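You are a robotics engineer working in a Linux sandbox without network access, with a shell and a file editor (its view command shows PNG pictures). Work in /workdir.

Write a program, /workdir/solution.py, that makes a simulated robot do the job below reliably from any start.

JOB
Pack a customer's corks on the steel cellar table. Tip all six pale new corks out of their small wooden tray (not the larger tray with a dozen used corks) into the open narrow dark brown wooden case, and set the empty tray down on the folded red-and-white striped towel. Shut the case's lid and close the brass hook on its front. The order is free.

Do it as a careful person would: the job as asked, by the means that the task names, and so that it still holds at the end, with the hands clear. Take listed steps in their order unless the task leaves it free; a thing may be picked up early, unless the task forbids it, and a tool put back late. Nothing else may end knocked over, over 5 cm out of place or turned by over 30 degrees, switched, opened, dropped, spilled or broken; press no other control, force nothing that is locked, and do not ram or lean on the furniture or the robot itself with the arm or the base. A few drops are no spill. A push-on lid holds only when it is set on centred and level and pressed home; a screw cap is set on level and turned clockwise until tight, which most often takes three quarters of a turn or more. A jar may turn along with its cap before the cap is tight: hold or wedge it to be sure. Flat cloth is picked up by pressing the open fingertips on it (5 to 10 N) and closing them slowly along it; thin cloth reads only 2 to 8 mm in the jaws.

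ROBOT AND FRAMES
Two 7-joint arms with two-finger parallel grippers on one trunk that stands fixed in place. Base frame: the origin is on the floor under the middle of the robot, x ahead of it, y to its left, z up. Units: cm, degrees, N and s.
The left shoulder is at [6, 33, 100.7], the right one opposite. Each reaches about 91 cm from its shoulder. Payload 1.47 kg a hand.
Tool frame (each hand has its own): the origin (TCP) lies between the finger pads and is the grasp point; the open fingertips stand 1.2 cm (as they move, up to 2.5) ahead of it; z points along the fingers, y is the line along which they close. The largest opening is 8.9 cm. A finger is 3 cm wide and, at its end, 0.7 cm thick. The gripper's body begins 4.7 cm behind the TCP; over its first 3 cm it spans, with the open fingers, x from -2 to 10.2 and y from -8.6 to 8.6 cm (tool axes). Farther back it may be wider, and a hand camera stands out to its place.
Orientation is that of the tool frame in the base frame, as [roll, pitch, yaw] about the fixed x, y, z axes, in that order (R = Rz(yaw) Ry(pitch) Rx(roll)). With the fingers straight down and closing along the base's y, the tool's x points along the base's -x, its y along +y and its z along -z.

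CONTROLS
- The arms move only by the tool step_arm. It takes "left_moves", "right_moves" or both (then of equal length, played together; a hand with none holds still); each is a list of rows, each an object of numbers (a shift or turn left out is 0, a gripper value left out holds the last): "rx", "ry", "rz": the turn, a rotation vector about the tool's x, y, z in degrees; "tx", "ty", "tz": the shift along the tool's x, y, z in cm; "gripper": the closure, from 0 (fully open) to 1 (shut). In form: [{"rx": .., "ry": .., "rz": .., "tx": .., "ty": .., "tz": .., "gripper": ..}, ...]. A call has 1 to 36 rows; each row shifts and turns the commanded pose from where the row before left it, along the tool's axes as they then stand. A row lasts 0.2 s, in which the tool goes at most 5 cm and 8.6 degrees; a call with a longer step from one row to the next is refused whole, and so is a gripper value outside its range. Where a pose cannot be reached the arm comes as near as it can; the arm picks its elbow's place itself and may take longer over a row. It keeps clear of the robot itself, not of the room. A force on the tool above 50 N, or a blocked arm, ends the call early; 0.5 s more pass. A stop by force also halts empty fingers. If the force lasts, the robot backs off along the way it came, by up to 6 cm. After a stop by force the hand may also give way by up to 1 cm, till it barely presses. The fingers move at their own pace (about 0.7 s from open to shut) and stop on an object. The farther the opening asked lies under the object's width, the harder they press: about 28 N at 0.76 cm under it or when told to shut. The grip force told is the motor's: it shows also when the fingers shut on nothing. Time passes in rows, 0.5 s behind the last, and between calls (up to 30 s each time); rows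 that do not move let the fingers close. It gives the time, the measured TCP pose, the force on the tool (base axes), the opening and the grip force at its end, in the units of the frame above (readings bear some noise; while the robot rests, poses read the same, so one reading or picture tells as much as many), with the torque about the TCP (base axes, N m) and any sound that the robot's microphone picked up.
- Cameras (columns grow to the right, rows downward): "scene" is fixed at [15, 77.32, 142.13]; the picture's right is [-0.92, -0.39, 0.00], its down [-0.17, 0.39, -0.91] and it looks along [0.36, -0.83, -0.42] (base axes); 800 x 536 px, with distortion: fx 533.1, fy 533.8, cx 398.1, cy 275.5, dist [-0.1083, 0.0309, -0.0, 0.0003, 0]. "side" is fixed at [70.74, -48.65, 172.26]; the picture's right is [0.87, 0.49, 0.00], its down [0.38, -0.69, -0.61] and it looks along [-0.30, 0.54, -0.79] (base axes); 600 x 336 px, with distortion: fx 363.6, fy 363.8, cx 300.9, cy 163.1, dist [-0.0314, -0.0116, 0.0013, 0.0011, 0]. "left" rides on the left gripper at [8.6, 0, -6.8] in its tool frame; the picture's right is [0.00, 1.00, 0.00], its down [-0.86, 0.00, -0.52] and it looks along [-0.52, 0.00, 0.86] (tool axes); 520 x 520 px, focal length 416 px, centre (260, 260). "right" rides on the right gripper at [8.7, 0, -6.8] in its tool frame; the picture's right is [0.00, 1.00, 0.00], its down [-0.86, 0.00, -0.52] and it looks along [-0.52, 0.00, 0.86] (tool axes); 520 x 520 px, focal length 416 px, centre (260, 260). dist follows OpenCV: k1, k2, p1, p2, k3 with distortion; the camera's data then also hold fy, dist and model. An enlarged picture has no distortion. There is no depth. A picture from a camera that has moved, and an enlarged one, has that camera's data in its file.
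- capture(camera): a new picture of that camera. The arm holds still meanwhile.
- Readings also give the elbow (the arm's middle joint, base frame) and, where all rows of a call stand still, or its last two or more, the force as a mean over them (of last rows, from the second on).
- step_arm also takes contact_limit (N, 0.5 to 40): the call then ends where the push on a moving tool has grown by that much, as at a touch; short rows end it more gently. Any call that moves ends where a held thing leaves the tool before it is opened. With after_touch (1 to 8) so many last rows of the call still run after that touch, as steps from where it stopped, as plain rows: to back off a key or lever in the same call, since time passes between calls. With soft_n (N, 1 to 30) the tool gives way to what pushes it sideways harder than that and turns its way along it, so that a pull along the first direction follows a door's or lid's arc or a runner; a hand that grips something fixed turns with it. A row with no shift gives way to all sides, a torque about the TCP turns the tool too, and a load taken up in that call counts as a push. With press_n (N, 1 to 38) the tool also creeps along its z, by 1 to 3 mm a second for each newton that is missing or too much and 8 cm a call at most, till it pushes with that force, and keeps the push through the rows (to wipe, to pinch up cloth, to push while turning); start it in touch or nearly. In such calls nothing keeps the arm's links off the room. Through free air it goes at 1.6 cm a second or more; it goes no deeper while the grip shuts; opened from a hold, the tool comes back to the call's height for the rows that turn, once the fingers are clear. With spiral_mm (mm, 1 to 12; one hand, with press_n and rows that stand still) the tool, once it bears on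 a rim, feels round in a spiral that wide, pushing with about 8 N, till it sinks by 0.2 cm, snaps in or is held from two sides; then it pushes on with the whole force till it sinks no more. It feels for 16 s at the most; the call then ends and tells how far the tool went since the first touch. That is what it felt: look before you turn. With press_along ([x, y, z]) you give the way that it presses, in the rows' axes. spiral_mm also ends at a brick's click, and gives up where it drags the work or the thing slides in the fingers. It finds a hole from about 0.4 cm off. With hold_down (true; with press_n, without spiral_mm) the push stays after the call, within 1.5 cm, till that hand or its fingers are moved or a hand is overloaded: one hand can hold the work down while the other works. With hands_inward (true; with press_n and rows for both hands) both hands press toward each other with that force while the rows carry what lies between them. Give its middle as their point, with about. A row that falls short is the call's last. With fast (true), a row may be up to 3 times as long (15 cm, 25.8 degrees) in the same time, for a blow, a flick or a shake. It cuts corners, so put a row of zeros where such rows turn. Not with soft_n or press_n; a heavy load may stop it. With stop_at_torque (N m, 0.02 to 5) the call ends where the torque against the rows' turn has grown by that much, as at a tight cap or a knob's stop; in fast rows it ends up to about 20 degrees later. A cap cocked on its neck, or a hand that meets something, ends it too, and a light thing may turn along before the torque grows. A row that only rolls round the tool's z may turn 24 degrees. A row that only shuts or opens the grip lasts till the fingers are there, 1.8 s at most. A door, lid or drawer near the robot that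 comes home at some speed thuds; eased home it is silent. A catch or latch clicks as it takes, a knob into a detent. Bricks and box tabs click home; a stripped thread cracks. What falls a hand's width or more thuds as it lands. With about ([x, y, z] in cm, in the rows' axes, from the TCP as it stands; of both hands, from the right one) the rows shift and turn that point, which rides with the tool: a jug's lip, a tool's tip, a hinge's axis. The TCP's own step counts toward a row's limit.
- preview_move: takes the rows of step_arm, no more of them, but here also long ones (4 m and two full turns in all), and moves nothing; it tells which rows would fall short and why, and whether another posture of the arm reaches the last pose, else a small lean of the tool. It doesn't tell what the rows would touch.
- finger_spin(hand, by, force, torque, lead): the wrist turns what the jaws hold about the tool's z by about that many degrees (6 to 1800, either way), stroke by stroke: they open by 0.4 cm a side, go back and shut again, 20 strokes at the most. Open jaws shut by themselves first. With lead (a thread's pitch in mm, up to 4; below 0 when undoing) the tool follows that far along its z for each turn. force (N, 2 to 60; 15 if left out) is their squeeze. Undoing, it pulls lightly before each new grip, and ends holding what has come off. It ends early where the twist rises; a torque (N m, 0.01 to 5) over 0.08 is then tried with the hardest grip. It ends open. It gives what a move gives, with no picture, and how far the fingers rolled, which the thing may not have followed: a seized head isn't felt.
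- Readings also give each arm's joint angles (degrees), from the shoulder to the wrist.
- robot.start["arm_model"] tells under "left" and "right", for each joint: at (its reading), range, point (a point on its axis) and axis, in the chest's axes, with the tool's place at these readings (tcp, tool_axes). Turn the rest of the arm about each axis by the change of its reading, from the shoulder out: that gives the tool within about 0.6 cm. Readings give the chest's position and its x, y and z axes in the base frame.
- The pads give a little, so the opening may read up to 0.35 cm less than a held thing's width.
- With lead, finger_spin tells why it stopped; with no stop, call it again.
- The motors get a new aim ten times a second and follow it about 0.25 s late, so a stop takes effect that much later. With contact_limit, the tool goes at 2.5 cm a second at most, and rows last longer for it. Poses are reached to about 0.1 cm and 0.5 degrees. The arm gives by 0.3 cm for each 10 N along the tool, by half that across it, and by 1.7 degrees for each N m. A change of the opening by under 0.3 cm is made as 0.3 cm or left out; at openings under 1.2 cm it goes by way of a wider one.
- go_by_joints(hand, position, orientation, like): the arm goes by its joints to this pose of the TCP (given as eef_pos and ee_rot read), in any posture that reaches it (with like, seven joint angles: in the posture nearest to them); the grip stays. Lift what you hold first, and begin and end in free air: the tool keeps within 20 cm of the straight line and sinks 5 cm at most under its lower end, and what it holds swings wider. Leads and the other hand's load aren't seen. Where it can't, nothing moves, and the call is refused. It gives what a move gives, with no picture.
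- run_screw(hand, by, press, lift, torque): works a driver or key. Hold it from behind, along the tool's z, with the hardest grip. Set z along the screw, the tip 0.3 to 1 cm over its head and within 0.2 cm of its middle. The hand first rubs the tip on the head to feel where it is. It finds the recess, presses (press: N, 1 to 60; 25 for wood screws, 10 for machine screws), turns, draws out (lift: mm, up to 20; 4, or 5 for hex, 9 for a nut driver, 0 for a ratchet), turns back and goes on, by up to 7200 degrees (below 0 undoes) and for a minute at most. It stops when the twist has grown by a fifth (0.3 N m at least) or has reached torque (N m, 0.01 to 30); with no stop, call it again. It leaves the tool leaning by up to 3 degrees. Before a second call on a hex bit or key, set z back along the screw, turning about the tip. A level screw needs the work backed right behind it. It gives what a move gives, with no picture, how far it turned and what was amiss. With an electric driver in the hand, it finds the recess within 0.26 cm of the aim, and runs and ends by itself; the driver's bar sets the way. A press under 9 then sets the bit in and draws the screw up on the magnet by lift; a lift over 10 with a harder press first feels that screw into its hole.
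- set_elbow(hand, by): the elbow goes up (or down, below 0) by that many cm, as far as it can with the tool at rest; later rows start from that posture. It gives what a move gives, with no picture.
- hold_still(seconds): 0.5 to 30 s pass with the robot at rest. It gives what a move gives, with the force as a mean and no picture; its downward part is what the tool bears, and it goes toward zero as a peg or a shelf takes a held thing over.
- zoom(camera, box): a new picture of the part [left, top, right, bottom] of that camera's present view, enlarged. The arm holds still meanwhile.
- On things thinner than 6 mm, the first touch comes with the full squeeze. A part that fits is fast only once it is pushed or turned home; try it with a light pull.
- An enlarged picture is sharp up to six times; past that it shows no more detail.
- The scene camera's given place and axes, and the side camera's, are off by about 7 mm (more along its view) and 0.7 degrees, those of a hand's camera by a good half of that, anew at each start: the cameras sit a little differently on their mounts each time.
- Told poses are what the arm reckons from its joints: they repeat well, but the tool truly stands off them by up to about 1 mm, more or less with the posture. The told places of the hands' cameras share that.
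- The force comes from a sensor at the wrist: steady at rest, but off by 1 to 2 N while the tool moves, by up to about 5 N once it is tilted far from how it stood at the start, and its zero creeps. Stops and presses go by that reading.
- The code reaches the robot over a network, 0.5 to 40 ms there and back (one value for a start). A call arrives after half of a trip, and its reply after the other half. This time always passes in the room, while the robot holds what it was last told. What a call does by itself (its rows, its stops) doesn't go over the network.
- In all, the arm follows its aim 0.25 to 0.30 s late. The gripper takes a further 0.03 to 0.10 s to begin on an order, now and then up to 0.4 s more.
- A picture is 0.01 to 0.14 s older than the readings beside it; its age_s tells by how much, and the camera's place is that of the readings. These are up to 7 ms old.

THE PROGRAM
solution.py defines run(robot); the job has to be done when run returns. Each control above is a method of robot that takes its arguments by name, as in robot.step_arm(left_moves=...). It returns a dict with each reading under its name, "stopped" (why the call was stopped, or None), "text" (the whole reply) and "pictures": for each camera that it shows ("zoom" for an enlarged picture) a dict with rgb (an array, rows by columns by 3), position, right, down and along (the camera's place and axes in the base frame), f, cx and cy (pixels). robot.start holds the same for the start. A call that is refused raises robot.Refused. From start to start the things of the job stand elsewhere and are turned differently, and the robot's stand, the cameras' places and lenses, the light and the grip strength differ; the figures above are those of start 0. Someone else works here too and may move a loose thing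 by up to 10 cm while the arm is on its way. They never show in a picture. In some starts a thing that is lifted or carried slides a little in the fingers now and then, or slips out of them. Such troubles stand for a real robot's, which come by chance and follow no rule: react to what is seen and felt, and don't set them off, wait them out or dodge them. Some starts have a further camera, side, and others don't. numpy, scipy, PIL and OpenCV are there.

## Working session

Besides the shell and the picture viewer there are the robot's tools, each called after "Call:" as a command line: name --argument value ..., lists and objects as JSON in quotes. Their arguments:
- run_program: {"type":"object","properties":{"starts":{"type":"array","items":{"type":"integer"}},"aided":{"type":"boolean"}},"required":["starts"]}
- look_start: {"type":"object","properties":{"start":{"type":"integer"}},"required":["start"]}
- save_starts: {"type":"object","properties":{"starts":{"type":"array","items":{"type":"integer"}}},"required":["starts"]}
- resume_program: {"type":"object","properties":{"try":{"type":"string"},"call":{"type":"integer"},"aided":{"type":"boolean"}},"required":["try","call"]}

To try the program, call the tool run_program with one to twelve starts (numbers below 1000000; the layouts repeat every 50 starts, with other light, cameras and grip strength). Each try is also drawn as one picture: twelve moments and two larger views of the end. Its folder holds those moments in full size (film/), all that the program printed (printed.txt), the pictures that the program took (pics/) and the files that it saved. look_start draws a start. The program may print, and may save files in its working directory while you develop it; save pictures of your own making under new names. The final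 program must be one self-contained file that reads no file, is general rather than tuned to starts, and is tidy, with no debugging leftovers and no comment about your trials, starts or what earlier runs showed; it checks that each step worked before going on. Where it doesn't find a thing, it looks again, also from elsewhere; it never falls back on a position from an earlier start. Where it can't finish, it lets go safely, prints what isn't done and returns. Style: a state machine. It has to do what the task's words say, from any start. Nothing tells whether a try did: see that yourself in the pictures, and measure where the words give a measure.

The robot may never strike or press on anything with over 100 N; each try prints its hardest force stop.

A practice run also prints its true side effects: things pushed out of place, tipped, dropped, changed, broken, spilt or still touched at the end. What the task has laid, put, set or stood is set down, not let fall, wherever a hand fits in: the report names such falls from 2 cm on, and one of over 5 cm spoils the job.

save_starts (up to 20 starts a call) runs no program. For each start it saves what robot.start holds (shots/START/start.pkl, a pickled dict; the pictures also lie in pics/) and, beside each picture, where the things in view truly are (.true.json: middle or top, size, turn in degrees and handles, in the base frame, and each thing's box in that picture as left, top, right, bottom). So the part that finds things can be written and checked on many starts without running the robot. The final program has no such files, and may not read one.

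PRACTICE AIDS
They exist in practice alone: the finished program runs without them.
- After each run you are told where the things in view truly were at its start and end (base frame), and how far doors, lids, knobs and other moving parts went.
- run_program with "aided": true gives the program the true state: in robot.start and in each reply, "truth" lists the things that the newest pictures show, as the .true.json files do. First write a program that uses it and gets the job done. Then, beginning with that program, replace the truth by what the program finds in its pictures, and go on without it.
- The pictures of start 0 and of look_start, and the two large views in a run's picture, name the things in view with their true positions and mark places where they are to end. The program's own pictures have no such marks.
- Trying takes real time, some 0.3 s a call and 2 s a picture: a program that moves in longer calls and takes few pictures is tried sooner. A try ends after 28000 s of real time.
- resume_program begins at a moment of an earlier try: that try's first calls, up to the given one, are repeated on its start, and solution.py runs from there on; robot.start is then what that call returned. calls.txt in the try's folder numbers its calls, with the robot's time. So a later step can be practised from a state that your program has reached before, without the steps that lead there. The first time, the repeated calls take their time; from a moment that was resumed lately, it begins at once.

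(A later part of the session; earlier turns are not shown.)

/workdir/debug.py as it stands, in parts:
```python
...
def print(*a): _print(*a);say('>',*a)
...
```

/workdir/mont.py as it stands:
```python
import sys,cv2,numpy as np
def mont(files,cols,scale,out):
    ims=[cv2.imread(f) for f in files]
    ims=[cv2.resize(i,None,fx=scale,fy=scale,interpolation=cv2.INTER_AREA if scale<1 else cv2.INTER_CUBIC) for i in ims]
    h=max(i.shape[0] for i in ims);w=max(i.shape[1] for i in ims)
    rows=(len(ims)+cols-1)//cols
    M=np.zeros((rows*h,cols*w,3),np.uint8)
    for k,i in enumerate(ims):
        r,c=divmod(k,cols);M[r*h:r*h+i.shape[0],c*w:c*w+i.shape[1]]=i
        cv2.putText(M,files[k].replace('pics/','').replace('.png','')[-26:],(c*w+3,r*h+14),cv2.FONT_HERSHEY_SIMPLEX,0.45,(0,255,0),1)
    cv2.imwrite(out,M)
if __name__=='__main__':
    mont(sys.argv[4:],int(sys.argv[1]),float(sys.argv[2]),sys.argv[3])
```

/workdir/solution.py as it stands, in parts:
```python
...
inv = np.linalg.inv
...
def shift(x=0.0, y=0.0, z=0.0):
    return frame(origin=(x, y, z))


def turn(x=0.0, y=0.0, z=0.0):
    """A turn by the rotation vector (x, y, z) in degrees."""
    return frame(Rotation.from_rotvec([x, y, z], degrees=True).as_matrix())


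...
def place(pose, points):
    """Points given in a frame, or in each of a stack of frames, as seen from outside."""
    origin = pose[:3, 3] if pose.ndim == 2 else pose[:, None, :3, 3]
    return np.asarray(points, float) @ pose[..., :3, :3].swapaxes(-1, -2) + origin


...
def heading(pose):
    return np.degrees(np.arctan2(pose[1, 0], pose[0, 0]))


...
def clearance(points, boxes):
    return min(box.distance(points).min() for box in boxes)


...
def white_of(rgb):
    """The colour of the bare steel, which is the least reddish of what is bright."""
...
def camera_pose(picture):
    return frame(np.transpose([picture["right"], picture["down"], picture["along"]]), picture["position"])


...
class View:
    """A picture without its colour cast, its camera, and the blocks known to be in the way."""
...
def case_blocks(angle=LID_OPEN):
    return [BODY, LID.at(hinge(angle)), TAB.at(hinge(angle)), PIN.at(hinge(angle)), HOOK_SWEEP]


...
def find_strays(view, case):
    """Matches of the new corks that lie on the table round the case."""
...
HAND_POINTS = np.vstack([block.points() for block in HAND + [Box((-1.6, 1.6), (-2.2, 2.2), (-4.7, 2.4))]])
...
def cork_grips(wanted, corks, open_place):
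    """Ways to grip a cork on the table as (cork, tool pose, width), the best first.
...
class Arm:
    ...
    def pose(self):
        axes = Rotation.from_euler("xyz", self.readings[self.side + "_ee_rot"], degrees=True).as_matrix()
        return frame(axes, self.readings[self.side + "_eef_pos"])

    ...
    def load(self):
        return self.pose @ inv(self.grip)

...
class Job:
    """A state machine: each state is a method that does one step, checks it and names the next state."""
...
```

Call:
run_program --starts '[5543,93193,17244,66001,48302,30531,72257,9914,55523,81079,24668,38836]'

```text
start 5543: the program ran to its end; ended at 154 s after 83 calls; force stops 0; side effects: none; picture: runs/032_start5543/film.png
truly, at the start (base frame, cm): cork tray middle [67.7, -23.9, 89.1], turned -85.0 degrees; presentation case middle [55.4, -2.0, 91.7], turned -90.0 degrees; new cork middle [64.5, -19.7, 90.8], turned -135.0 degrees; new cork middle [64.9, -24.2, 90.8], turned -82.0 degrees; new cork middle [65.3, -28.6, 90.8], turned -29.0 degrees; new cork middle [70.1, -19.2, 90.8], turned -100.0 degrees; new cork middle [70.5, -23.6, 90.8], turned -3.0 degrees; new cork middle [70.9, -28.1, 90.8], turned 130.0 degrees; folded tea towel middle [55.4, 20.0, 88.8], turned 90.0 degrees; sommelier case lid middle [63.4, -2.1, 100.9], turned to 105.0 degrees (shut 0.0, open 105.0); sommelier case hook middle [48.9, -0.4, 92.6], turned to 70.0 degrees (shut 0.0, open 70.0); measuring jug middle [51.9, -43.0, 95.2], turned -90.0 degrees
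truly, at the end (base frame, cm): cork tray middle [54.8, 19.9, 90.8], turned -90.0 degrees; presentation case middle [55.4, -2.4, 91.7], turned -89.0 degrees; new cork middle [53.1, 4.5, 89.8], turned -44.0 degrees; new cork middle [58.8, 6.9, 89.8], turned 1.0 degrees; new cork middle [56.5, 1.3, 89.8], turned -166.0 degrees; new cork middle [57.7, -2.2, 89.8], turned -63.0 degrees; new cork middle [58.6, -5.6, 91.1], turned 154.0 degrees; new cork middle [58.0, -7.6, 89.8], turned 89.0 degrees; folded tea towel middle [55.4, 20.0, 88.8], turned 90.0 degrees; sommelier case lid middle [55.4, -2.4, 96.3], turned to -0.0 degrees (shut 0.0, open 105.0); sommelier case hook middle [48.9, -2.0, 94.1], turned to 0.0 degrees (shut 0.0, open 70.0); used cork middle [81.9, 16.0, 90.8], turned -22.0 degrees
truly, parts that move: sommelier case lid turns from 0 (shut) to 105 (open) degrees: 105 at the start, -0 to 105 on the way, -0 at the end; sommelier case hook turns from 0 (shut) to 70 (open) degrees: 70 at the start, -0 to 70 on the way, 0 at the end; cork mill front roller turns from 0 (shut) to 360 (open) degrees: 0 at the start, 0 to 0 on the way, 0 at the end; cork mill drawer slides from 0 (shut) to 120 (open) mm: 0 at the start, 0 to 0 on the way, 0 at the end; cork mill crank turns from 0 (shut) to 360 (open) degrees: 0 at the start, 0 to 0 on the way, 0 at the end; cork mill rear roller turns from 0 (shut) to 360 (open) degrees: 0 at the start, 0 to 0 on the way, 0 at the end
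Done: tip the corks into the case
Done: set the tray down on the towel
Done: shut the lid
Done: close the hook

start 93193: the program ran to its end; ended at 156 s after 84 calls; force stops 0; side effects: none; picture: runs/032_start93193/film.png
truly, at the start (base frame, cm): cork tray middle [67.7, -23.9, 89.1], turned -85.0 degrees; presentation case middle [55.4, -2.0, 91.7], turned -90.0 degrees; new cork middle [64.5, -19.7, 90.8], turned -135.0 degrees; new cork middle [64.9, -24.2, 90.8], turned -82.0 degrees; new cork middle [65.3, -28.6, 90.8], turned -29.0 degrees; new cork middle [70.1, -19.2, 90.8], turned -100.0 degrees; new cork middle [70.5, -23.6, 90.8], turned -3.0 degrees; new cork middle [70.9, -28.1, 90.8], turned 130.0 degrees; folded tea towel middle [55.4, 20.0, 88.8], turned 90.0 degrees; sommelier case lid middle [63.4, -2.1, 100.9], turned to 105.0 degrees (shut 0.0, open 105.0); sommelier case hook middle [48.9, -0.4, 92.6], turned to 70.0 degrees (shut 0.0, open 70.0)
truly, at the end (base frame, cm): cork tray middle [54.9, 20.7, 90.8], turned -90.0 degrees; presentation case middle [55.5, -2.7, 91.7], turned -88.0 degrees; new cork middle [56.6, 7.3, 89.8], turned 102.0 degrees; new cork middle [58.5, -2.9, 89.8], turned 20.0 degrees; new cork middle [51.9, -1.0, 90.9], turned 68.0 degrees; new cork middle [57.8, 2.7, 89.8], turned -88.0 degrees; new cork middle [55.4, -1.0, 89.8], turned 151.0 degrees; new cork middle [57.4, -7.4, 89.8], turned 83.0 degrees; folded tea towel middle [55.4, 20.0, 88.8], turned 90.0 degrees; sommelier case lid middle [55.4, -2.8, 96.3], turned to -0.0 degrees (shut 0.0, open 105.0); sommelier case hook middle [49.0, -2.5, 94.1], turned to 0.0 degrees (shut 0.0, open 70.0); used cork middle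 [81.9, 16.0, 90.8], turned -22.0 degrees
truly, parts that move: sommelier case lid turns from 0 (shut) to 105 (open) degrees: 105 at the start, -0 to 105 on the way, -0 at the end; sommelier case hook turns from 0 (shut) to 70 (open) degrees: 70 at the start, -0 to 70 on the way, 0 at the end; cork mill front roller turns from 0 (shut) to 360 (open) degrees: 0 at the start, 0 to 0 on the way, 0 at the end; cork mill drawer slides from 0 (shut) to 120 (open) mm: 0 at the start, 0 to 0 on the way, 0 at the end; cork mill crank turns from 0 (shut) to 360 (open) degrees: 0 at the start, 0 to 0 on the way, 0 at the end; cork mill rear roller turns from 0 (shut) to 360 (open) degrees: 0 at the start, 0 to 0 on the way, 0 at the end
Done: tip the corks into the case
Done: set the tray down on the towel
Done: shut the lid
Done: close the hook

start 17244: the program ran to its end; ended at 266 s after 138 calls; force stops 0; side effects: none; picture: runs/032_start17244/film.png
truly, at the start (base frame, cm): cork tray middle [70.4, -25.1, 89.1], turned 25.0 degrees; presentation case middle [57.2, -2.0, 91.7], turned -90.0 degrees; new cork middle [67.5, -29.5, 90.8], turned -25.0 degrees; new cork middle [71.6, -27.6, 90.8], turned 28.0 degrees; new cork middle [75.7, -25.7, 90.8], turned 81.0 degrees; new cork middle [65.1, -24.5, 90.8], turned 10.0 degrees; new cork middle [69.2, -22.6, 90.8], turned 106.0 degrees; new cork middle [73.3, -20.7, 90.8], turned -121.0 degrees; folded tea towel middle [57.2, 20.0, 88.8], turned 90.0 degrees; sommelier case lid middle [65.2, -2.1, 100.9], turned to 105.0 degrees (shut 0.0, open 105.0); sommelier case hook middle [50.7, -0.4, 92.6], turned to 70.0 degrees (shut 0.0, open 70.0); measuring jug middle [53.7, -43.0, 95.2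], turned -90.0 degrees
truly, at the end (base frame, cm): cork tray middle [57.3, 20.4, 90.8], turned 89.0 degrees; presentation case middle [57.3, -2.3, 91.7], turned -89.0 degrees; new cork middle [59.4, -9.3, 89.8], turned 80.0 degrees; new cork middle [58.5, -2.9, 89.8], turned 93.0 degrees; new cork middle [59.0, 1.6, 89.8], turned -57.0 degrees; new cork middle [53.8, -6.8, 90.9], turned 159.0 degrees; new cork middle [59.4, -6.0, 89.8], turned -95.0 degrees; new cork middle [59.6, -4.2, 92.1], turned 160.0 degrees; folded tea towel middle [57.2, 20.0, 88.8], turned 90.0 degrees; sommelier case lid middle [57.2, -2.4, 96.3], turned to -0.0 degrees (shut 0.0, open 105.0); sommelier case hook middle [50.7, -2.0, 94.1], turned to 0.0 degrees (shut 0.0, open 70.0)
truly, parts that move: sommelier case lid turns from 0 (shut) to 105 (open) degrees: 105 at the start, -0 to 105 on the way, -0 at the end; sommelier case hook turns from 0 (shut) to 70 (open) degrees: 70 at the start, -0 to 70 on the way, 0 at the end; cork mill front roller turns from 0 (shut) to 360 (open) degrees: 0 at the start, 0 to 0 on the way, 0 at the end; cork mill drawer slides from 0 (shut) to 120 (open) mm: 0 at the start, 0 to 0 on the way, 0 at the end; cork mill rear roller turns from 0 (shut) to 360 (open) degrees: 0 at the start, 0 to 0 on the way, 0 at the end; cork mill crank turns from 0 (shut) to 360 (open) degrees: 0 at the start, 0 to 0 on the way, 0 at the end
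carry: the right hand lost its hold
Only 5 corks can be told apart in the case; the table is searched for others.
Done: tip the corks into the case
Done: set the tray down on the towel
Done: shut the lid
Done: close the hook

start 66001: the program ran to its end; ended at 160 s after 78 calls; force stops 0; side effects: none; picture: runs/032_start66001/film.png
truly, at the start (base frame, cm): cork tray middle [65.3, -29.3, 89.1], turned -6.0 degrees; presentation case middle [52.9, -2.0, 91.7], turned -90.0 degrees; new cork middle [60.5, -31.6, 90.8], turned -56.0 degrees; new cork middle [65.0, -32.1, 90.8], turned -3.0 degrees; new cork middle [69.5, -32.6, 90.8], turned 50.0 degrees; new cork middle [61.1, -26.0, 90.8], turned -21.0 degrees; new cork middle [65.6, -26.5, 90.8], turned 75.0 degrees; new cork middle [70.1, -27.0, 90.8], turned -152.0 degrees; folded tea towel middle [52.9, 20.0, 88.8], turned 90.0 degrees; sommelier case lid middle [60.9, -2.1, 100.9], turned to 105.0 degrees (shut 0.0, open 105.0); sommelier case hook middle [46.4, -0.4, 92.6], turned to 70.0 degrees (shut 0.0, open 70.0)
truly, at the end (base frame, cm): cork tray middle [52.5, 19.8, 90.8], turned 90.0 degrees; presentation case middle [52.9, -2.3, 91.7], turned -89.0 degrees; new cork middle [55.4, -8.5, 89.8], turned 102.0 degrees; new cork middle [54.6, -3.2, 89.8], turned 93.0 degrees; new cork middle [53.5, 2.1, 89.8], turned 89.0 degrees; new cork middle [53.2, -6.3, 90.9], turned 130.0 degrees; new cork middle [54.3, 7.9, 89.8], turned -98.0 degrees; new cork middle [55.4, -0.4, 89.8], turned 89.0 degrees; folded tea towel middle [52.9, 20.0, 88.8], turned 90.0 degrees; sommelier case lid middle [52.8, -2.3, 96.3], turned to -0.0 degrees (shut 0.0, open 105.0);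 sommelier case hook middle [46.4, -1.9, 94.1], turned to 0.0 degrees (shut 0.0, open 70.0); used cork middle [79.4, 16.0, 90.8], turned -22.0 degrees
truly, parts that move: sommelier case lid turns from 0 (shut) to 105 (open) degrees: 105 at the start, -0 to 105 on the way, -0 at the end; sommelier case hook turns from 0 (shut) to 70 (open) degrees: 70 at the start, -0 to 70 on the way, 0 at the end; cork mill front roller turns from 0 (shut) to 360 (open) degrees: 0 at the start, 0 to 0 on the way, 0 at the end; haze meter power switch turns from 0 (shut) to 70 (open) degrees: 0 at the start, 0 to 0 on the way, 0 at the end; cork mill rear roller turns from 0 (shut) to 360 (open) degrees: 0 at the start, 0 to 0 on the way, 0 at the end; cork mill drawer slides from 0 (shut) to 120 (open) mm: 0 at the start, 0 to 0 on the way, 0 at the end; cork mill crank turns from 0 (shut) to 360 (open) degrees: 0 at the start, 0 to 0 on the way, 0 at the end
Done: tip the corks into the case
Done: set the tray down on the towel
Done: shut the lid
Done: close the hook

start 48302: the program ran to its end; ended at 153 s after 83 calls; force stops 0; side effects: none; picture: runs/032_start48302/film.png
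truly, at the start (base frame, cm): cork tray middle [65.3, -27.1, 89.1], turned 102.0 degrees; presentation case middle [53.4, -2.0, 91.7], turned -90.0 degrees; new cork middle [69.0, -30.9, 90.8], turned 52.0 degrees; new cork middle [68.0, -26.5, 90.8], turned 105.0 degrees; new cork middle [67.1, -22.1, 90.8], turned 158.0 degrees; new cork middle [63.5, -32.1, 90.8], turned 87.0 degrees; new cork middle [62.6, -27.7, 90.8], turned -176.0 degrees; new cork middle [61.6, -23.3, 90.8], turned -43.0 degrees; folded tea towel middle [53.4, 20.0, 88.8], turned 90.0 degrees; sommelier case lid middle [61.4, -2.1, 100.9], turned to 105.0 degrees (shut 0.0, open 105.0); sommelier case hook middle [46.9, -0.4, 92.6], turned to 70.0 degrees (shut 0.0, open 70.0)
truly, at the end (base frame, cm): cork tray middle [53.1, 19.6, 90.8], turned 90.0 degrees; presentation case middle [53.5, -2.3, 91.7], turned -89.0 degrees; new cork middle [54.7, -12.7, 89.8], turned 97.0 degrees; new cork middle [55.0, -4.5, 89.8], turned -102.0 degrees; new cork middle [49.9, 2.8, 89.8], turned 2.0 degrees; new cork middle [55.6, 3.5, 89.8], turned 57.0 degrees; new cork middle [53.9, -1.8, 90.6], turned 37.0 degrees; new cork middle [55.8, -0.5, 89.9], turned 46.0 degrees; folded tea towel middle [53.4, 20.0, 88.8], turned 90.0 degrees; sommelier case lid middle [53.4, -2.4, 96.3], turned to -0.0 degrees (shut 0.0, open 105.0); sommelier case hook middle [46.9, -1.9, 94.1], turned to 0.0 degrees (shut 0.0, open 70.0); used cork middle [79.9, 16.0, 90.8], turned -22.0 degrees
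truly, parts that move: sommelier case lid turns from 0 (shut) to 105 (open) degrees: 105 at the start, -0 to 105 on the way, -0 at the end; sommelier case hook turns from 0 (shut) to 70 (open) degrees: 70 at the start, -0 to 70 on the way, 0 at the end; cork mill front roller turns from 0 (shut) to 360 (open) degrees: 0 at the start, 0 to 0 on the way, 0 at the end; cork mill drawer slides from 0 (shut) to 120 (open) mm: 0 at the start, 0 to 0 on the way, 0 at the end; cork mill crank turns from 0 (shut) to 360 (open) degrees: 0 at the start, 0 to 0 on the way, 0 at the end; cork mill rear roller turns from 0 (shut) to 360 (open) degrees: 0 at the start, 0 to 0 on the way, 0 at the end
Done: tip the corks into the case
Done: set the tray down on the towel
Done: shut the lid
Done: close the hook

start 30531: the program ran to its end; ended at 160 s after 79 calls; force stops 0; side effects: none; picture: runs/032_start30531/film.png
truly, at the start (base frame, cm): cork tray middle [70.1, -31.5, 89.1], turned -13.0 degrees; presentation case middle [64.0, -8.3, 91.7], turned -90.0 degrees; new cork middle [65.1, -33.3, 90.8], turned -63.0 degrees; new cork middle [69.5, -34.2, 90.8], turned -10.0 degrees; new cork middle [73.9, -35.2, 90.8], turned 43.0 degrees; new cork middle [66.3, -27.8, 90.8], turned -28.0 degrees; new cork middle [70.7, -28.8, 90.8], turned 69.0 degrees; new cork middle [75.1, -29.7, 90.8], turned -158.0 degrees; folded tea towel middle [64.3, 20.7, 88.8], turned 141.0 degrees; sommelier case lid middle [72.0, -8.4, 100.9], turned to 105.0 degrees (shut 0.0, open 105.0); sommelier case hook middle [57.5, -6.7, 92.6], turned to 70.0 degrees (shut 0.0, open 70.0)
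truly, at the end (base frame, cm): cork tray middle [63.2, 21.3, 90.8], turned 90.0 degrees; presentation case middle [64.1, -8.9, 91.7], turned -88.0 degrees; new cork middle [67.1, -18.1, 89.8], turned -162.0 degrees; new cork middle [66.6, -11.7, 89.8], turned -80.0 degrees; new cork middle [64.2, -2.0, 89.8], turned 156.0 degrees; new cork middle [67.2, -9.3, 91.0], turned 72.0 degrees; new cork middle [61.7, -7.6, 89.8], turned 108.0 degrees; new cork middle [67.5, -4.6, 89.8], turned 2.0 degrees; folded tea towel middle [64.3, 20.7, 88.8], turned 141.0 degrees; sommelier case lid middle [64.0, -8.9, 96.3], turned to -0.0 degrees (shut 0.0, open 105.0); sommelier case hook middle [57.5, -8.6, 94.1], turned to 0.0 degrees (shut 0.0, open 70.0)
truly, parts that move: sommelier case lid turns from 0 (shut) to 105 (open) degrees: 105 at the start, -0 to 105 on the way, -0 at the end; sommelier case hook turns from 0 (shut) to 70 (open) degrees: 70 at the start, -0 to 70 on the way, 0 at the end; haze meter power switch turns from 0 (shut) to 70 (open) degrees: 0 at the start, 0 to 0 on the way, 0 at the end; cork mill front roller turns from 0 (shut) to 360 (open) degrees: 0 at the start, 0 to 0 on the way, 0 at the end; haze meter door turns from 0 (shut) to 110 (open) degrees: 0 at the start, 0 to 0 on the way, 0 at the end; cork mill drawer slides from 0 (shut) to 120 (open) mm: 0 at the start, 0 to 0 on the way, 0 at the end; cork mill crank turns from 0 (shut) to 360 (open) degrees: 0 at the start, 0 to 0 on the way, 0 at the end; cork mill rear roller turns from 0 (shut) to 360 (open) degrees: 0 at the start, 0 to 0 on the way, 0 at the end
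Done: tip the corks into the case
Done: set the tray down on the towel
Done: shut the lid
Done: close the hook

start 72257: the program ran to its end; ended at 151 s after 75 calls; force stops 0; side effects: none; picture: runs/032_start72257/film.png
truly, at the start (base frame, cm): cork tray middle [63.6, -19.8, 89.1], turned 174.0 degrees; presentation case middle [71.3, 3.0, 91.7], turned -90.0 degrees; new cork middle [68.4, -17.5, 90.8], turned 124.0 degrees; new cork middle [63.9, -17.0, 90.8], turned 176.0 degrees; new cork middle [59.4, -16.5, 90.8], turned -131.0 degrees; new cork middle [67.8, -23.1, 90.8], turned 159.0 degrees; new cork middle [63.3, -22.6, 90.8], turned -105.0 degrees; new cork middle [58.8, -22.1, 90.8], turned 28.0 degrees; folded tea towel middle [71.3, 25.0, 88.8], turned 90.0 degrees; sommelier case lid middle [79.3, 2.9, 100.9], turned to 105.0 degrees (shut 0.0, open 105.0); sommelier case hook middle [64.8, 4.6, 92.6], turned to 70.0 degrees (shut 0.0, open 70.0)
truly, at the end (base frame, cm): cork tray middle [70.3, 24.9, 90.8], turned -90.0 degrees; presentation case middle [71.4, 2.7, 91.7], turned -89.0 degrees; new cork middle [74.7, 10.9, 89.8], turned -179.0 degrees; new cork middle [68.8, 12.4, 90.9], turned 67.0 degrees; new cork middle [73.7, 2.3, 89.8], turned 11.0 degrees; new cork middle [73.0, 6.1, 89.8], turned -84.0 degrees; new cork middle [71.2, 3.0, 90.9], turned -150.0 degrees; new cork middle [73.7, -2.5, 89.8], turned 87.0 degrees; folded tea towel middle [71.3, 25.0, 88.8], turned 90.0 degrees; sommelier case lid middle [71.3, 2.6, 96.3], turned to -0.0 degrees (shut 0.0, open 105.0); sommelier case hook middle [64.8, 3.1, 94.1], turned to 0.0 degrees (shut 0.0, open 70.0); used cork middle [97.8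, 21.0, 90.8], turned -22.0 degrees
truly, parts that move: sommelier case lid turns from 0 (shut) to 105 (open) degrees: 105 at the start, -0 to 105 on the way, -0 at the end; sommelier case hook turns from 0 (shut) to 70 (open) degrees: 70 at the start, -0 to 70 on the way, 0 at the end; cork mill drawer slides from 0 (shut) to 120 (open) mm: 0 at the start, 0 to 0 on the way, 0 at the end; cork mill front roller turns from 0 (shut) to 360 (open) degrees: 0 at the start, 0 to 0 on the way, 0 at the end; cork mill rear roller turns from 0 (shut) to 360 (open) degrees: 0 at the start, 0 to 0 on the way, 0 at the end; cork mill crank turns from 0 (shut) to 360 (open) degrees: 0 at the start, 0 to 0 on the way, 0 at the end
Done: tip the corks into the case
Done: set the tray down on the towel
Done: shut the lid
Done: close the hook

start 9914: the program ran to its end; ended at 144 s after 75 calls; force stops 0; side effects: none; picture: runs/032_start9914/film.png
truly, at the start (base frame, cm): cork tray middle [58.4, -17.8, 89.1], turned -179.0 degrees; presentation case middle [62.6, 3.0, 91.7], turned -90.0 degrees; new cork middle [62.9, -14.9, 90.8], turned 131.0 degrees; new cork middle [58.4, -15.0, 90.8], turned -176.0 degrees; new cork middle [53.9, -15.1, 90.8], turned -123.0 degrees; new cork middle [63.0, -20.5, 90.8], turned 166.0 degrees; new cork middle [58.5, -20.6, 90.8], turned -98.0 degrees; new cork middle [54.0, -20.7, 90.8], turned 36.0 degrees; folded tea towel middle [62.6, 25.0, 88.8], turned 90.0 degrees; sommelier case lid middle [70.6, 3.0, 100.9], turned to 105.0 degrees (shut 0.0, open 105.0); sommelier case hook middle [56.1, 4.6, 92.6], turned to 70.0 degrees (shut 0.0, open 70.0); measuring jug middle [59.1, -37.9, 95.2], turned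 -90.0 degrees
truly, at the end (base frame, cm): cork tray middle [62.1, 24.9, 90.8], turned -90.0 degrees; presentation case middle [62.6, 2.8, 91.7], turned -89.0 degrees; new cork middle [64.2, 12.9, 89.8], turned -75.0 degrees; new cork middle [64.0, 10.1, 89.8], turned -82.0 degrees; new cork middle [65.2, 5.5, 90.9], turned -101.0 degrees; new cork middle [63.9, 7.7, 89.8], turned -82.0 degrees; new cork middle [65.0, 3.1, 89.9], turned -89.0 degrees; new cork middle [63.9, 0.3, 89.8], turned -78.0 degrees; folded tea towel middle [62.6, 25.0, 88.8], turned 90.0 degrees; sommelier case lid middle [62.5, 2.7, 96.3], turned to -0.0 degrees (shut 0.0, open 105.0); sommelier case hook middle [56.1, 3.2, 94.1], turned to 0.0 degrees (shut 0.0, open 70.0); used cork middle [89.1, 21.0, 90.8], turned -22.0 degrees
truly, parts that move: sommelier case lid turns from 0 (shut) to 105 (open) degrees: 105 at the start, -0 to 105 on the way, -0 at the end; sommelier case hook turns from 0 (shut) to 70 (open) degrees: 70 at the start, -0 to 70 on the way, 0 at the end; cork mill drawer slides from 0 (shut) to 120 (open) mm: 0 at the start, 0 to 0 on the way, 0 at the end; cork mill front roller turns from 0 (shut) to 360 (open) degrees: 0 at the start, 0 to 0 on the way, 0 at the end; cork mill rear roller turns from 0 (shut) to 360 (open) degrees: 0 at the start, 0 to 0 on the way, 0 at the end; cork mill crank turns from 0 (shut) to 360 (open) degrees: 0 at the start, 0 to 0 on the way, 0 at the end
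Done: tip the corks into the case
Done: set the tray down on the towel
Done: shut the lid
Done: close the hook

start 55523: the program ran to its end; ended at 148 s after 76 calls; force stops 0; side effects: none; picture: runs/032_start55523/film.png
truly, at the start (base frame, cm): cork tray middle [55.5, -19.0, 89.1], turned -9.0 degrees; presentation case middle [49.8, 3.0, 91.7], turned -90.0 degrees; new cork middle [50.6, -21.1, 90.8], turned -59.0 degrees; new cork middle [55.1, -21.7, 90.8], turned -6.0 degrees; new cork middle [59.5, -22.4, 90.8], turned 47.0 degrees; new cork middle [51.5, -15.5, 90.8], turned -24.0 degrees; new cork middle [55.9, -16.2, 90.8], turned 73.0 degrees; new cork middle [60.4, -16.9, 90.8], turned -154.0 degrees; folded tea towel middle [56.8, 27.2, 88.8], turned 63.0 degrees; sommelier case lid middle [57.8, 3.0, 100.9], turned to 105.0 degrees (shut 0.0, open 105.0); sommelier case hook middle [43.3, 4.6, 92.6], turned to 70.0 degrees (shut 0.0, open 70.0); measuring jug middle [46.3, -37.9, 95.2], turned -90.0 degrees
truly, at the end (base frame, cm): cork tray middle [56.3, 27.2, 90.8], turned 90.0 degrees; presentation case middle [49.9, 2.5, 91.7], turned -88.0 degrees; new cork middle [52.4, -1.8, 89.8], turned 100.0 degrees; new cork middle [52.0, 3.4, 89.8], turned 73.0 degrees; new cork middle [49.3, 11.6, 89.8], turned -60.0 degrees; new cork middle [49.3, -7.6, 89.8], turned 77.0 degrees; new cork middle [46.8, 6.9, 89.9], turned 162.0 degrees; new cork middle [52.1, 6.6, 89.8], turned 53.0 degrees; folded tea towel middle [56.8, 27.2, 88.8], turned 63.0 degrees; sommelier case lid middle [49.8, 2.4, 96.3], turned to -0.0 degrees (shut 0.0, open 105.0); sommelier case hook middle [43.3, 2.8, 94.1], turned to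 0.0 degrees (shut 0.0, open 70.0); used cork middle [76.3, 21.0, 90.8], turned -22.0 degrees; used cork middle [76.3, 15.0, 90.8], turned -171.0 degrees; used cork middle [82.3, 21.0, 90.8], turned -12.0 degrees
truly, parts that move: sommelier case lid turns from 0 (shut) to 105 (open) degrees: 105 at the start, -0 to 105 on the way, -0 at the end; sommelier case hook turns from 0 (shut) to 70 (open) degrees: 70 at the start, -0 to 70 on the way, 0 at the end; cork mill front roller turns from 0 (shut) to 360 (open) degrees: 0 at the start, 0 to 0 on the way, 0 at the end; cork mill drawer slides from 0 (shut) to 120 (open) mm: 0 at the start, 0 to 0 on the way, 0 at the end; cork mill rear roller turns from 0 (shut) to 360 (open) degrees: 0 at the start, 0 to 0 on the way, 0 at the end
Done: tip the corks into the case
Done: set the tray down on the towel
Done: shut the lid
Done: close the hook

start 81079: the program ran to its end; ended at 224 s after 124 calls; force stops 0; side effects: none; picture: runs/032_start81079/film.png
truly, at the start (base frame, cm): cork tray middle [64.7, -20.4, 89.1], turned -170.0 degrees; presentation case middle [65.8, 3.0, 91.7], turned -90.0 degrees; new cork middle [68.6, -16.8, 90.8], turned 140.0 degrees; new cork middle [64.2, -17.6, 90.8], turned -167.0 degrees; new cork middle [59.8, -18.4, 90.8], turned -114.0 degrees; new cork middle [69.6, -22.3, 90.8], turned 175.0 degrees; new cork middle [65.2, -23.1, 90.8], turned -88.0 degrees; new cork middle [60.8, -23.9, 90.8], turned 45.0 degrees; folded tea towel middle [61.5, 27.3, 88.8], turned 107.0 degrees; sommelier case lid middle [73.8, 3.0, 100.9], turned to 105.0 degrees (shut 0.0, open 105.0); sommelier case hook middle [59.3, 4.6, 92.6], turned to 70.0 degrees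 (shut 0.0, open 70.0)
truly, at the end (base frame, cm): cork tray middle [61.0, 27.2, 90.8], turned -90.0 degrees; presentation case middle [65.8, 2.6, 91.7], turned -89.0 degrees; new cork middle [72.6, -11.7, 89.1], turned -102.0 degrees; new cork middle [66.5, 12.7, 89.8], turned -81.0 degrees; new cork middle [69.4, 5.9, 89.9], turned -179.0 degrees; new cork middle [74.9, -16.9, 89.1], turned -142.0 degrees; new cork middle [65.7, 6.2, 89.8], turned -116.0 degrees; new cork middle [67.4, 0.8, 89.8], turned -154.0 degrees; folded tea towel middle [61.5, 27.3, 88.8], turned 107.0 degrees; sommelier case lid middle [65.7, 2.5, 96.3], turned to -0.0 degrees (shut 0.0, open 105.0); sommelier case hook middle [59.3, 3.0, 94.1], turned to 0.0 degrees (shut 0.0, open 70.0)
truly, parts that move: sommelier case lid turns from 0 (shut) to 105 (open) degrees: 105 at the start, -0 to 105 on the way, -0 at the end; sommelier case hook turns from 0 (shut) to 70 (open) degrees: 70 at the start, -0 to 70 on the way, 0 at the end; cork mill front roller turns from 0 (shut) to 360 (open) degrees: 0 at the start, 0 to 0 on the way, 0 at the end; cork mill drawer slides from 0 (shut) to 120 (open) mm: 0 at the start, 0 to 0 on the way, 0 at the end; cork mill rear roller turns from 0 (shut) to 360 (open) degrees: 0 at the start, 0 to 0 on the way, 0 at the end; cork mill crank turns from 0 (shut) to 360 (open) degrees: 0 at the start, 0 to 0 on the way, 0 at the end
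carry: the right hand lost its hold
Only 4 corks can be told apart in the case; the table is searched for others.
Not done: tip the corks into the case
Done: set the tray down on the towel
Done: shut the lid
Done: close the hook

start 24668: the program ran to its end; ended at 148 s after 75 calls; force stops 0; side effects: none; picture: runs/032_start24668/film.png
truly, at the start (base frame, cm): cork tray middle [46.5, -24.0, 89.1], turned -180.0 degrees; presentation case middle [46.5, -2.0, 91.7], turned -90.0 degrees; new cork middle [51.0, -21.2, 90.8], turned 130.0 degrees; new cork middle [46.5, -21.2, 90.8], turned -177.0 degrees; new cork middle [42.0, -21.2, 90.8], turned -124.0 degrees; new cork middle [51.0, -26.8, 90.8], turned 165.0 degrees; new cork middle [46.5, -26.8, 90.8], turned -99.0 degrees; new cork middle [42.0, -26.8, 90.8], turned 35.0 degrees; folded tea towel middle [48.1, 22.3, 88.8], turned -3.0 degrees; sommelier case lid middle [54.5, -2.0, 100.9], turned to 105.0 degrees (shut 0.0, open 105.0); sommelier case hook middle [40.0, -0.4, 92.6], turned to 70.0 degrees (shut 0.0, open 70.0); measuring jug middle [43.0, -42.9, 95.2], turned -90.0 degrees
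truly, at the end (base frame, cm): cork tray middle [47.5, 22.5, 90.8], turned -90.0 degrees; presentation case middle [46.7, -2.6, 91.7], turned -88.0 degrees; new cork middle [47.2, 6.7, 89.8], turned -57.0 degrees; new cork middle [44.0, 3.5, 89.9], turned -95.0 degrees; new cork middle [46.2, 0.5, 89.8], turned -108.0 degrees; new cork middle [50.0, 3.2, 90.9], turned -124.0 degrees; new cork middle [49.2, -3.5, 89.8], turned -88.0 degrees; new cork middle [49.3, -8.1, 89.8], turned 100.0 degrees; folded tea towel middle [48.1, 22.3, 88.8], turned -3.0 degrees; sommelier case lid middle [46.6, -2.7, 96.3], turned to -0.0 degrees (shut 0.0, open 105.0); sommelier case hook middle [40.2, -2.4, 94.1], turned to 0.0 degrees (shut 0.0, open 70.0); used cork middle [73.0, 16.0, 90.8], turned -22.0 degrees
truly, parts that move: sommelier case lid turns from 0 (shut) to 105 (open) degrees: 105 at the start, -0 to 105 on the way, -0 at the end; sommelier case hook turns from 0 (shut) to 70 (open) degrees: 70 at the start, -0 to 70 on the way, 0 at the end; cork mill drawer slides from 0 (shut) to 120 (open) mm: 0 at the start, 0 to 0 on the way, 0 at the end
Done: tip the corks into the case
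Done: set the tray down on the towel
Done: shut the lid
Done: close the hook

start 38836: the program ran to its end; ended at 146 s after 75 calls; force stops 0; side effects: none; picture: runs/032_start38836/film.png
truly, at the start (base frame, cm): cork tray middle [59.6, -25.3, 89.1], turned 7.0 degrees; presentation case middle [50.9, -2.0, 91.7], turned -90.0 degrees; new cork middle [55.5, -28.6, 90.8], turned -43.0 degrees; new cork middle [59.9, -28.1, 90.8], turned 9.0 degrees; new cork middle [64.4, -27.5, 90.8], turned 63.0 degrees; new cork middle [54.8, -23.1, 90.8], turned -8.0 degrees; new cork middle [59.3, -22.5, 90.8], turned 88.0 degrees; new cork middle [63.7, -22.0, 90.8], turned -139.0 degrees; folded tea towel middle [50.9, 20.0, 88.8], turned 90.0 degrees; sommelier case lid middle [58.9, -2.1, 100.9], turned to 105.0 degrees (shut 0.0, open 105.0); sommelier case hook middle [44.4, -0.4, 92.6], turned to 70.0 degrees (shut 0.0, open 70.0)
truly, at the end (base frame, cm): cork tray middle [51.4, 20.2, 90.8], turned 90.0 degrees; presentation case middle [51.0, -2.3, 91.7], turned -89.0 degrees; new cork middle [52.8, -9.2, 89.8], turned -56.0 degrees; new cork middle [53.2, -5.9, 89.8], turned -82.0 degrees; new cork middle [49.2, 0.9, 89.8], turned -87.0 degrees; new cork middle [53.4, -11.8, 89.8], turned -56.0 degrees; new cork middle [52.1, 4.7, 89.8], turned 123.0 degrees; new cork middle [53.1, 0.4, 91.0], turned -113.0 degrees; folded tea towel middle [50.9, 20.0, 88.8], turned 90.0 degrees; sommelier case lid middle [50.9, -2.4, 96.3], turned to -0.0 degrees (shut 0.0, open 105.0); sommelier case hook middle [44.4, -1.9, 94.1], turned to 0.0 degrees (shut 0.0, open 70.0); used cork middle [77.4, 16.0, 90.8], turned -22.0 degrees
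truly, parts that move: sommelier case lid turns from 0 (shut) to 105 (open) degrees: 105 at the start, -0 to 105 on the way, -0 at the end; sommelier case hook turns from 0 (shut) to 70 (open) degrees: 70 at the start, -0 to 70 on the way, 0 at the end; cork mill drawer slides from 0 (shut) to 120 (open) mm: 0 at the start, 0 to 0 on the way, 0 at the end; cork mill front roller turns from 0 (shut) to 360 (open) degrees: 0 at the start, 0 to 0 on the way, 0 at the end
Done: tip the corks into the case
Done: set the tray down on the towel
Done: shut the lid
Done: close the hook
```

View /workdir/runs/032_start81079/film.png

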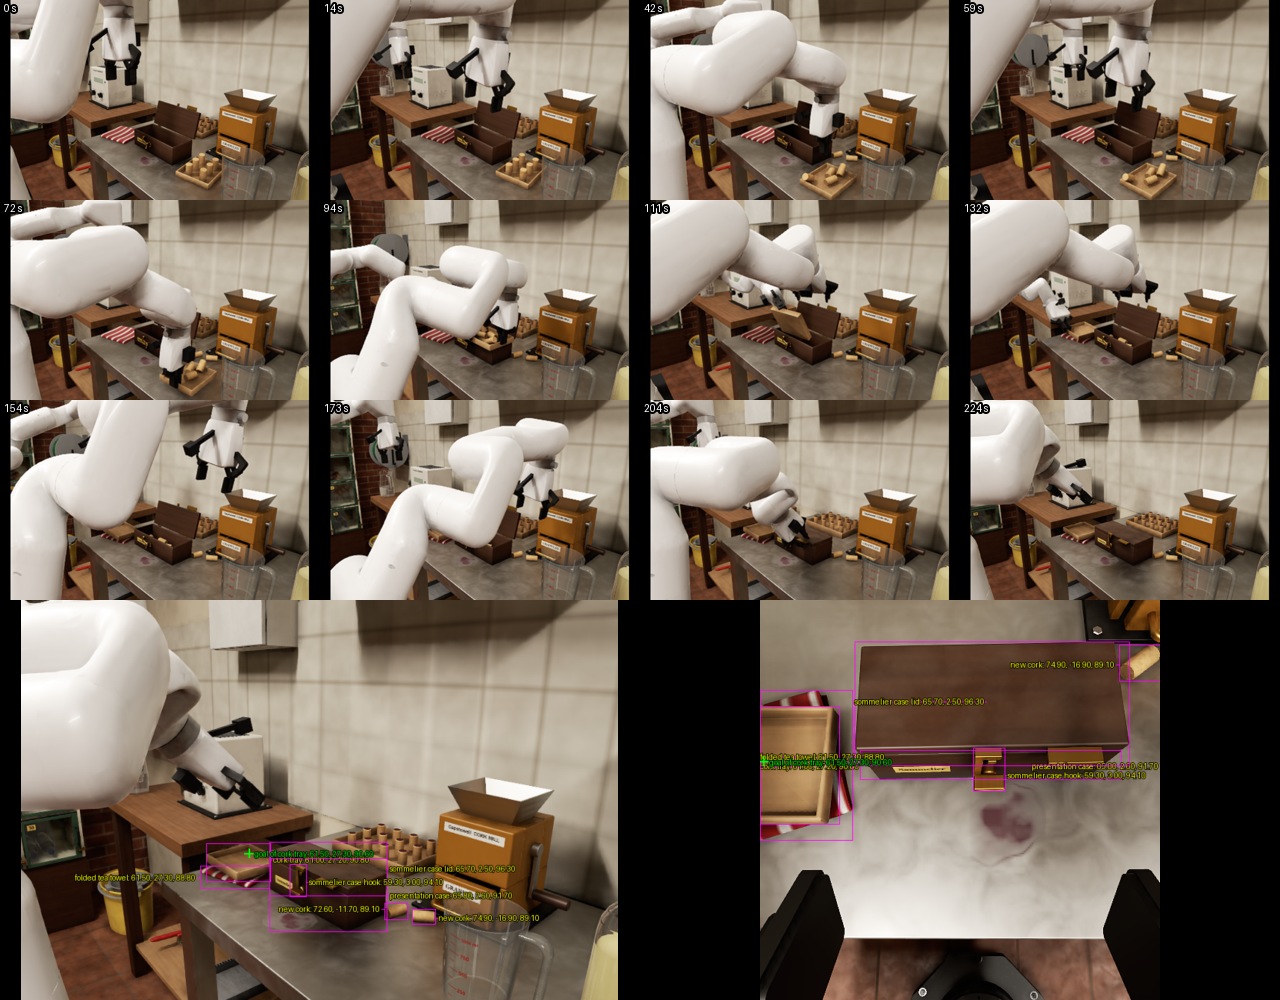

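```bash
cd /workdir && s=032_start81079; awk '{printf "%s:%s%s ", $1,$2,substr($4,1,1)}' runs/$s/calls.txt | cut -d' ' -f20-124; ls runs/$s/pics | grep png | tr '\n' ' ' | sed 's/.png//g; s/_left/l/g; s/_right/r/g'; echo
```

```text
20:35.2s 21:37.1s 22:38.0s 23:38.0c 24:39.2s 25:41.6s 26:42.5s 27:44.2s 28:46.0s 29:49.7s 30:49.7c 31:49.8c 32:59.3s 33:63.7s 34:63.7c 35:66.7s 36:66.7c 37:67.7s 38:69.7s 39:70.6s 40:70.6c 41:71.7s 42:79.5s 43:80.6s 44:80.6c 45:81.7s 46:83.9s 47:88.4s 48:88.5c 49:90.2s 50:90.3c 51:91.1s 52:93.0s 53:94.0s 54:94.9s 55:96.2s 56:101.9s 57:103.0s 58:103.0c 59:105.1s 60:105.1c 61:111.2s 62:114.6s 63:118.3s 64:121.0s 65:123.3s 66:125.0s 67:126.2s 68:126.2c 69:128.6s 70:130.8s 71:131.7s 72:133.0s 73:134.3s 74:134.3c 75:137.6s 76:137.6c 77:145.0s 78:148.9s 79:148.9c 80:149.0c 81:151.8s 82:153.6s 83:153.6c 84:153.6c 85:157.4s 86:159.5s 87:159.5c 88:159.5c 89:162.8s 90:164.8s 91:164.8c 92:164.9c 93:167.5s 94:169.8s 95:169.9c 96:172.7s 97:172.7c 98:174.6s 99:175.9s 100:175.9c 101:178.7s 102:178.7c 103:182.4s 104:184.3s 105:184.3c 106:186.0s 107:186.0c 108:188.0s 109:191.3s 110:191.3c 111:193.6s 112:200.3s 113:204.5s 114:206.6s 115:209.5s 116:209.5c 117:212.1s 118:212.1c 119:214.3s 120:219.4s 121:221.2s 122:222.1s 123:222.1c 124:224.0s
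000l 000r 000_scene 000_side 003r 005r 009l 011l 015r 016l 020r 023r 027l 036r 037l 041r 044r 048l 054l 059l 061l 071l 073r 084l 091l 093r 097r 098l 102r 103l 106r 107l 111r 112l 115r 118r 121r 123r 127l 129l 132r 140r 142r 148r 
```

```bash
cd /workdir && cat > t38.py <<'E'
from solution import *
import json,glob,cv2
class R: 
    start={};Refused=Exception
j=Job(R());j.case=shift(65.8,3,88);arm=j.right
corks=[shift(72.6,-11.7,89.2)@turn(z=-12),shift(74.9,-16.9,89.2)@turn(z=-52)]
for c in corks:
    print(c[:2,3])
    for cork,tool,w in cork_grips([c],corks,j.case@shift(-12,-12)):
        cx,cy=tool[:2,0];T=inv(j.case)@tool
        pts=np.vstack([place(T@shift(z=-b),HAND_POINTS) for b in range(0,21,4)])
        x,y,z=place(inv(tool@shift(z=-5)),arm.shoulder)
        print(' w',w,'z',tool[:3,2].round(2),'cam',round(cx,2),round(cy,2),'in',cx<.35 and -cy<.1,'reach',round(np.hypot(np.hypot(x,y)-7.6,z+24.7)),'clear',round(clearance(pts,case_blocks()),1),'low',round(pts[:,2].min(),1))
def pic(f):
    d=json.load(open(f[:-4]+'.json'));d['rgb']=cv2.imread(f)[:,:,::-1].copy();return d
for n in('115','118','121','123'):
    p=pic(f'runs/032_start81079/pics/{n}_right.png');v=View(p,camera_pose(p),white_of(p['rgb']))
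    print(n,[(m.pose[:2,3].round(1).tolist(),round(heading(m.pose)),round(m.quality,2)) for m in find_strays(v,j.case) if m.pose is not None])
E
python3 t38.py; cd runs/032_start81079; python3 ../../mont.py 4 0.6 ../../v/a.png pics/115_right.png pics/118_right.png pics/121_right.png pics/123_right.png
```

```text
[ 72.6 -11.7]
 w 2.4 z [ 0.63 -0.13 -0.77] cam 0.75 -0.16 in False reach 47 clear 0.0 low 0.5
 w 2.4 z [ 0.49 -0.1  -0.87] cam -0.85 0.18 in True reach 51 clear 0.0 low 0.5
 w 4.4 z [-0.  0. -1.] cam -0.21 -0.98 in False reach 65 clear 0.0 low 0.3
 w 4.4 z [ 0. -0. -1.] cam 0.21 0.98 in True reach 65 clear 0.0 low 0.3
 w 4.4 z [ 0.05  0.25 -0.97] cam -0.2 -0.94 in False reach 61 clear 0.0 low 0.3
 w 4.4 z [ 0.07  0.33 -0.94] cam 0.2 0.92 in True reach 60 clear 0.0 low 0.3
 w 4.4 z [-0.05 -0.25 -0.97] cam 0.2 0.94 in True reach 70 clear 0.0 low 0.3
 w 4.4 z [ 0.1   0.49 -0.87] cam -0.18 -0.85 in False reach 58 clear 0.3 low 0.3
 w 4.4 z [-0.07 -0.33 -0.94] cam -0.2 -0.92 in False reach 71 clear 0.0 low 0.3
 w 4.4 z [-0.1  -0.49 -0.87] cam 0.18 0.85 in True reach 74 clear 0.0 low 0.3
 w 4.4 z [-0.13 -0.63 -0.77] cam -0.16 -0.75 in False reach 77 clear 0.0 low 0.3
 w 2.4 z [ 0.33 -0.07 -0.94] cam 0.92 -0.2 in False reach 56 clear 0.0 low 0.5
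 w 4.4 z [ 0.13  0.63 -0.77] cam 0.16 0.75 in True reach 56 clear 0.0 low 0.3
 w 2.4 z [ 0.25 -0.05 -0.97] cam -0.94 0.2 in True reach 58 clear 0.0 low 0.5
 w 2.4 z [-0. -0. -1.] cam 0.98 -0.21 in False reach 65 clear 0.0 low 0.5
 w 2.4 z [ 0.  0. -1.] cam -0.98 0.21 in True reach 65 clear 0.0 low 0.5
 w 2.4 z [-0.25  0.05 -0.97] cam 0.94 -0.2 in False reach 73 clear 0.0 low 0.5
 w 2.4 z [-0.33  0.07 -0.94] cam -0.92 0.2 in True reach 75 clear 0.0 low 0.5
 w 2.4 z [-0.49  0.1  -0.87] cam 0.85 -0.18 in False reach 80 clear 0.0 low 0.5
 w 2.4 z [-0.63  0.13 -0.77] cam -0.75 0.16 in True reach 84 clear 0.6 low 0.5
[ 74.9 -16.9]
 w 2.4 z [ 0.4  -0.51 -0.77] cam 0.47 -0.6 in False reach 59 clear 0.0 low 0.5
 w 2.4 z [ 0.31 -0.39 -0.87] cam -0.53 0.68 in True reach 60 clear 0.0 low 0.5
 w 2.4 z [ 0.21 -0.27 -0.94] cam 0.58 -0.74 in False reach 62 clear 0.0 low 0.5
 w 4.4 z [ 0.51  0.4  -0.77] cam 0.6 0.47 in False reach 47 clear 4.1 low 0.3
 w 2.4 z [ 0.16 -0.2  -0.97] cam -0.59 0.76 in True reach 63 clear 0.0 low 0.5
 w 2.4 z [ 0.  0. -1.] cam -0.62 0.79 in True reach 66 clear 1.0 low 0.5
 w 2.4 z [-0. -0. -1.] cam 0.62 -0.79 in False reach 66 clear 1.2 low 0.5
 w 4.4 z [ 0.39  0.31 -0.87] cam -0.68 -0.53 in False reach 51 clear 3.2 low 0.3
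 w 2.4 z [-0.16  0.2  -0.97] cam 0.59 -0.76 in False reach 70 clear 3.6 low 0.5
 w 2.4 z [-0.21  0.27 -0.94] cam -0.58 0.74 in True reach 71 clear 1.7 low 0.5
 w 2.4 z [-0.31  0.39 -0.87] cam 0.53 -0.68 in False reach 74 clear 6.5 low 0.5
 w 2.4 z [-0.4   0.51 -0.77] cam -0.47 0.6 in True reach 76 clear 4.1 low 0.5
 w 4.4 z [ 0.27  0.21 -0.94] cam 0.74 0.58 in False reach 56 clear 2.2 low 0.3
 w 4.4 z [ 0.2   0.16 -0.97] cam -0.76 -0.59 in False reach 59 clear 1.8 low 0.3
 w 4.4 z [ 0. -0. -1.] cam 0.79 0.62 in False reach 66 clear 0.6 low 0.3
 w 4.4 z [-0.  0. -1.] cam -0.79 -0.62 in False reach 66 clear 0.6 low 0.3
 w 4.4 z [-0.2  -0.16 -0.97] cam 0.76 0.59 in False reach 74 clear 0.0 low 0.3
 w 4.4 z [-0.27 -0.21 -0.94] cam -0.74 -0.58 in False reach 76 clear 0.0 low 0.3
 w 4.4 z [-0.39 -0.31 -0.87] cam 0.68 0.53 in False reach 81 clear 0.0 low 0.3
 w 4.4 z [-0.51 -0.4  -0.77] cam -0.6 -0.47 in False reach 86 clear 0.3 low 0.3
115 [([74.7, -16.3], 126, np.float64(0.64)), ([72.3, -10.4], 164, np.float64(0.72)), ([78.9, -18.5], 89, np.float64(0.08)), ([79.0, -23.7], 91, np.float64(0.1))]
118 [([74.7, -16.5], 128, np.float64(0.51)), ([72.3, -10.5], 167, np.float64(0.77))]
121 [([74.7, -16.4], 129, np.float64(0.64)), ([72.5, -10.6], 166, np.float64(0.74))]
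123 [([74.6, -16.6], 129, np.float64(0.73)), ([72.4, -10.7], 166, np.float64(0.84))]
```

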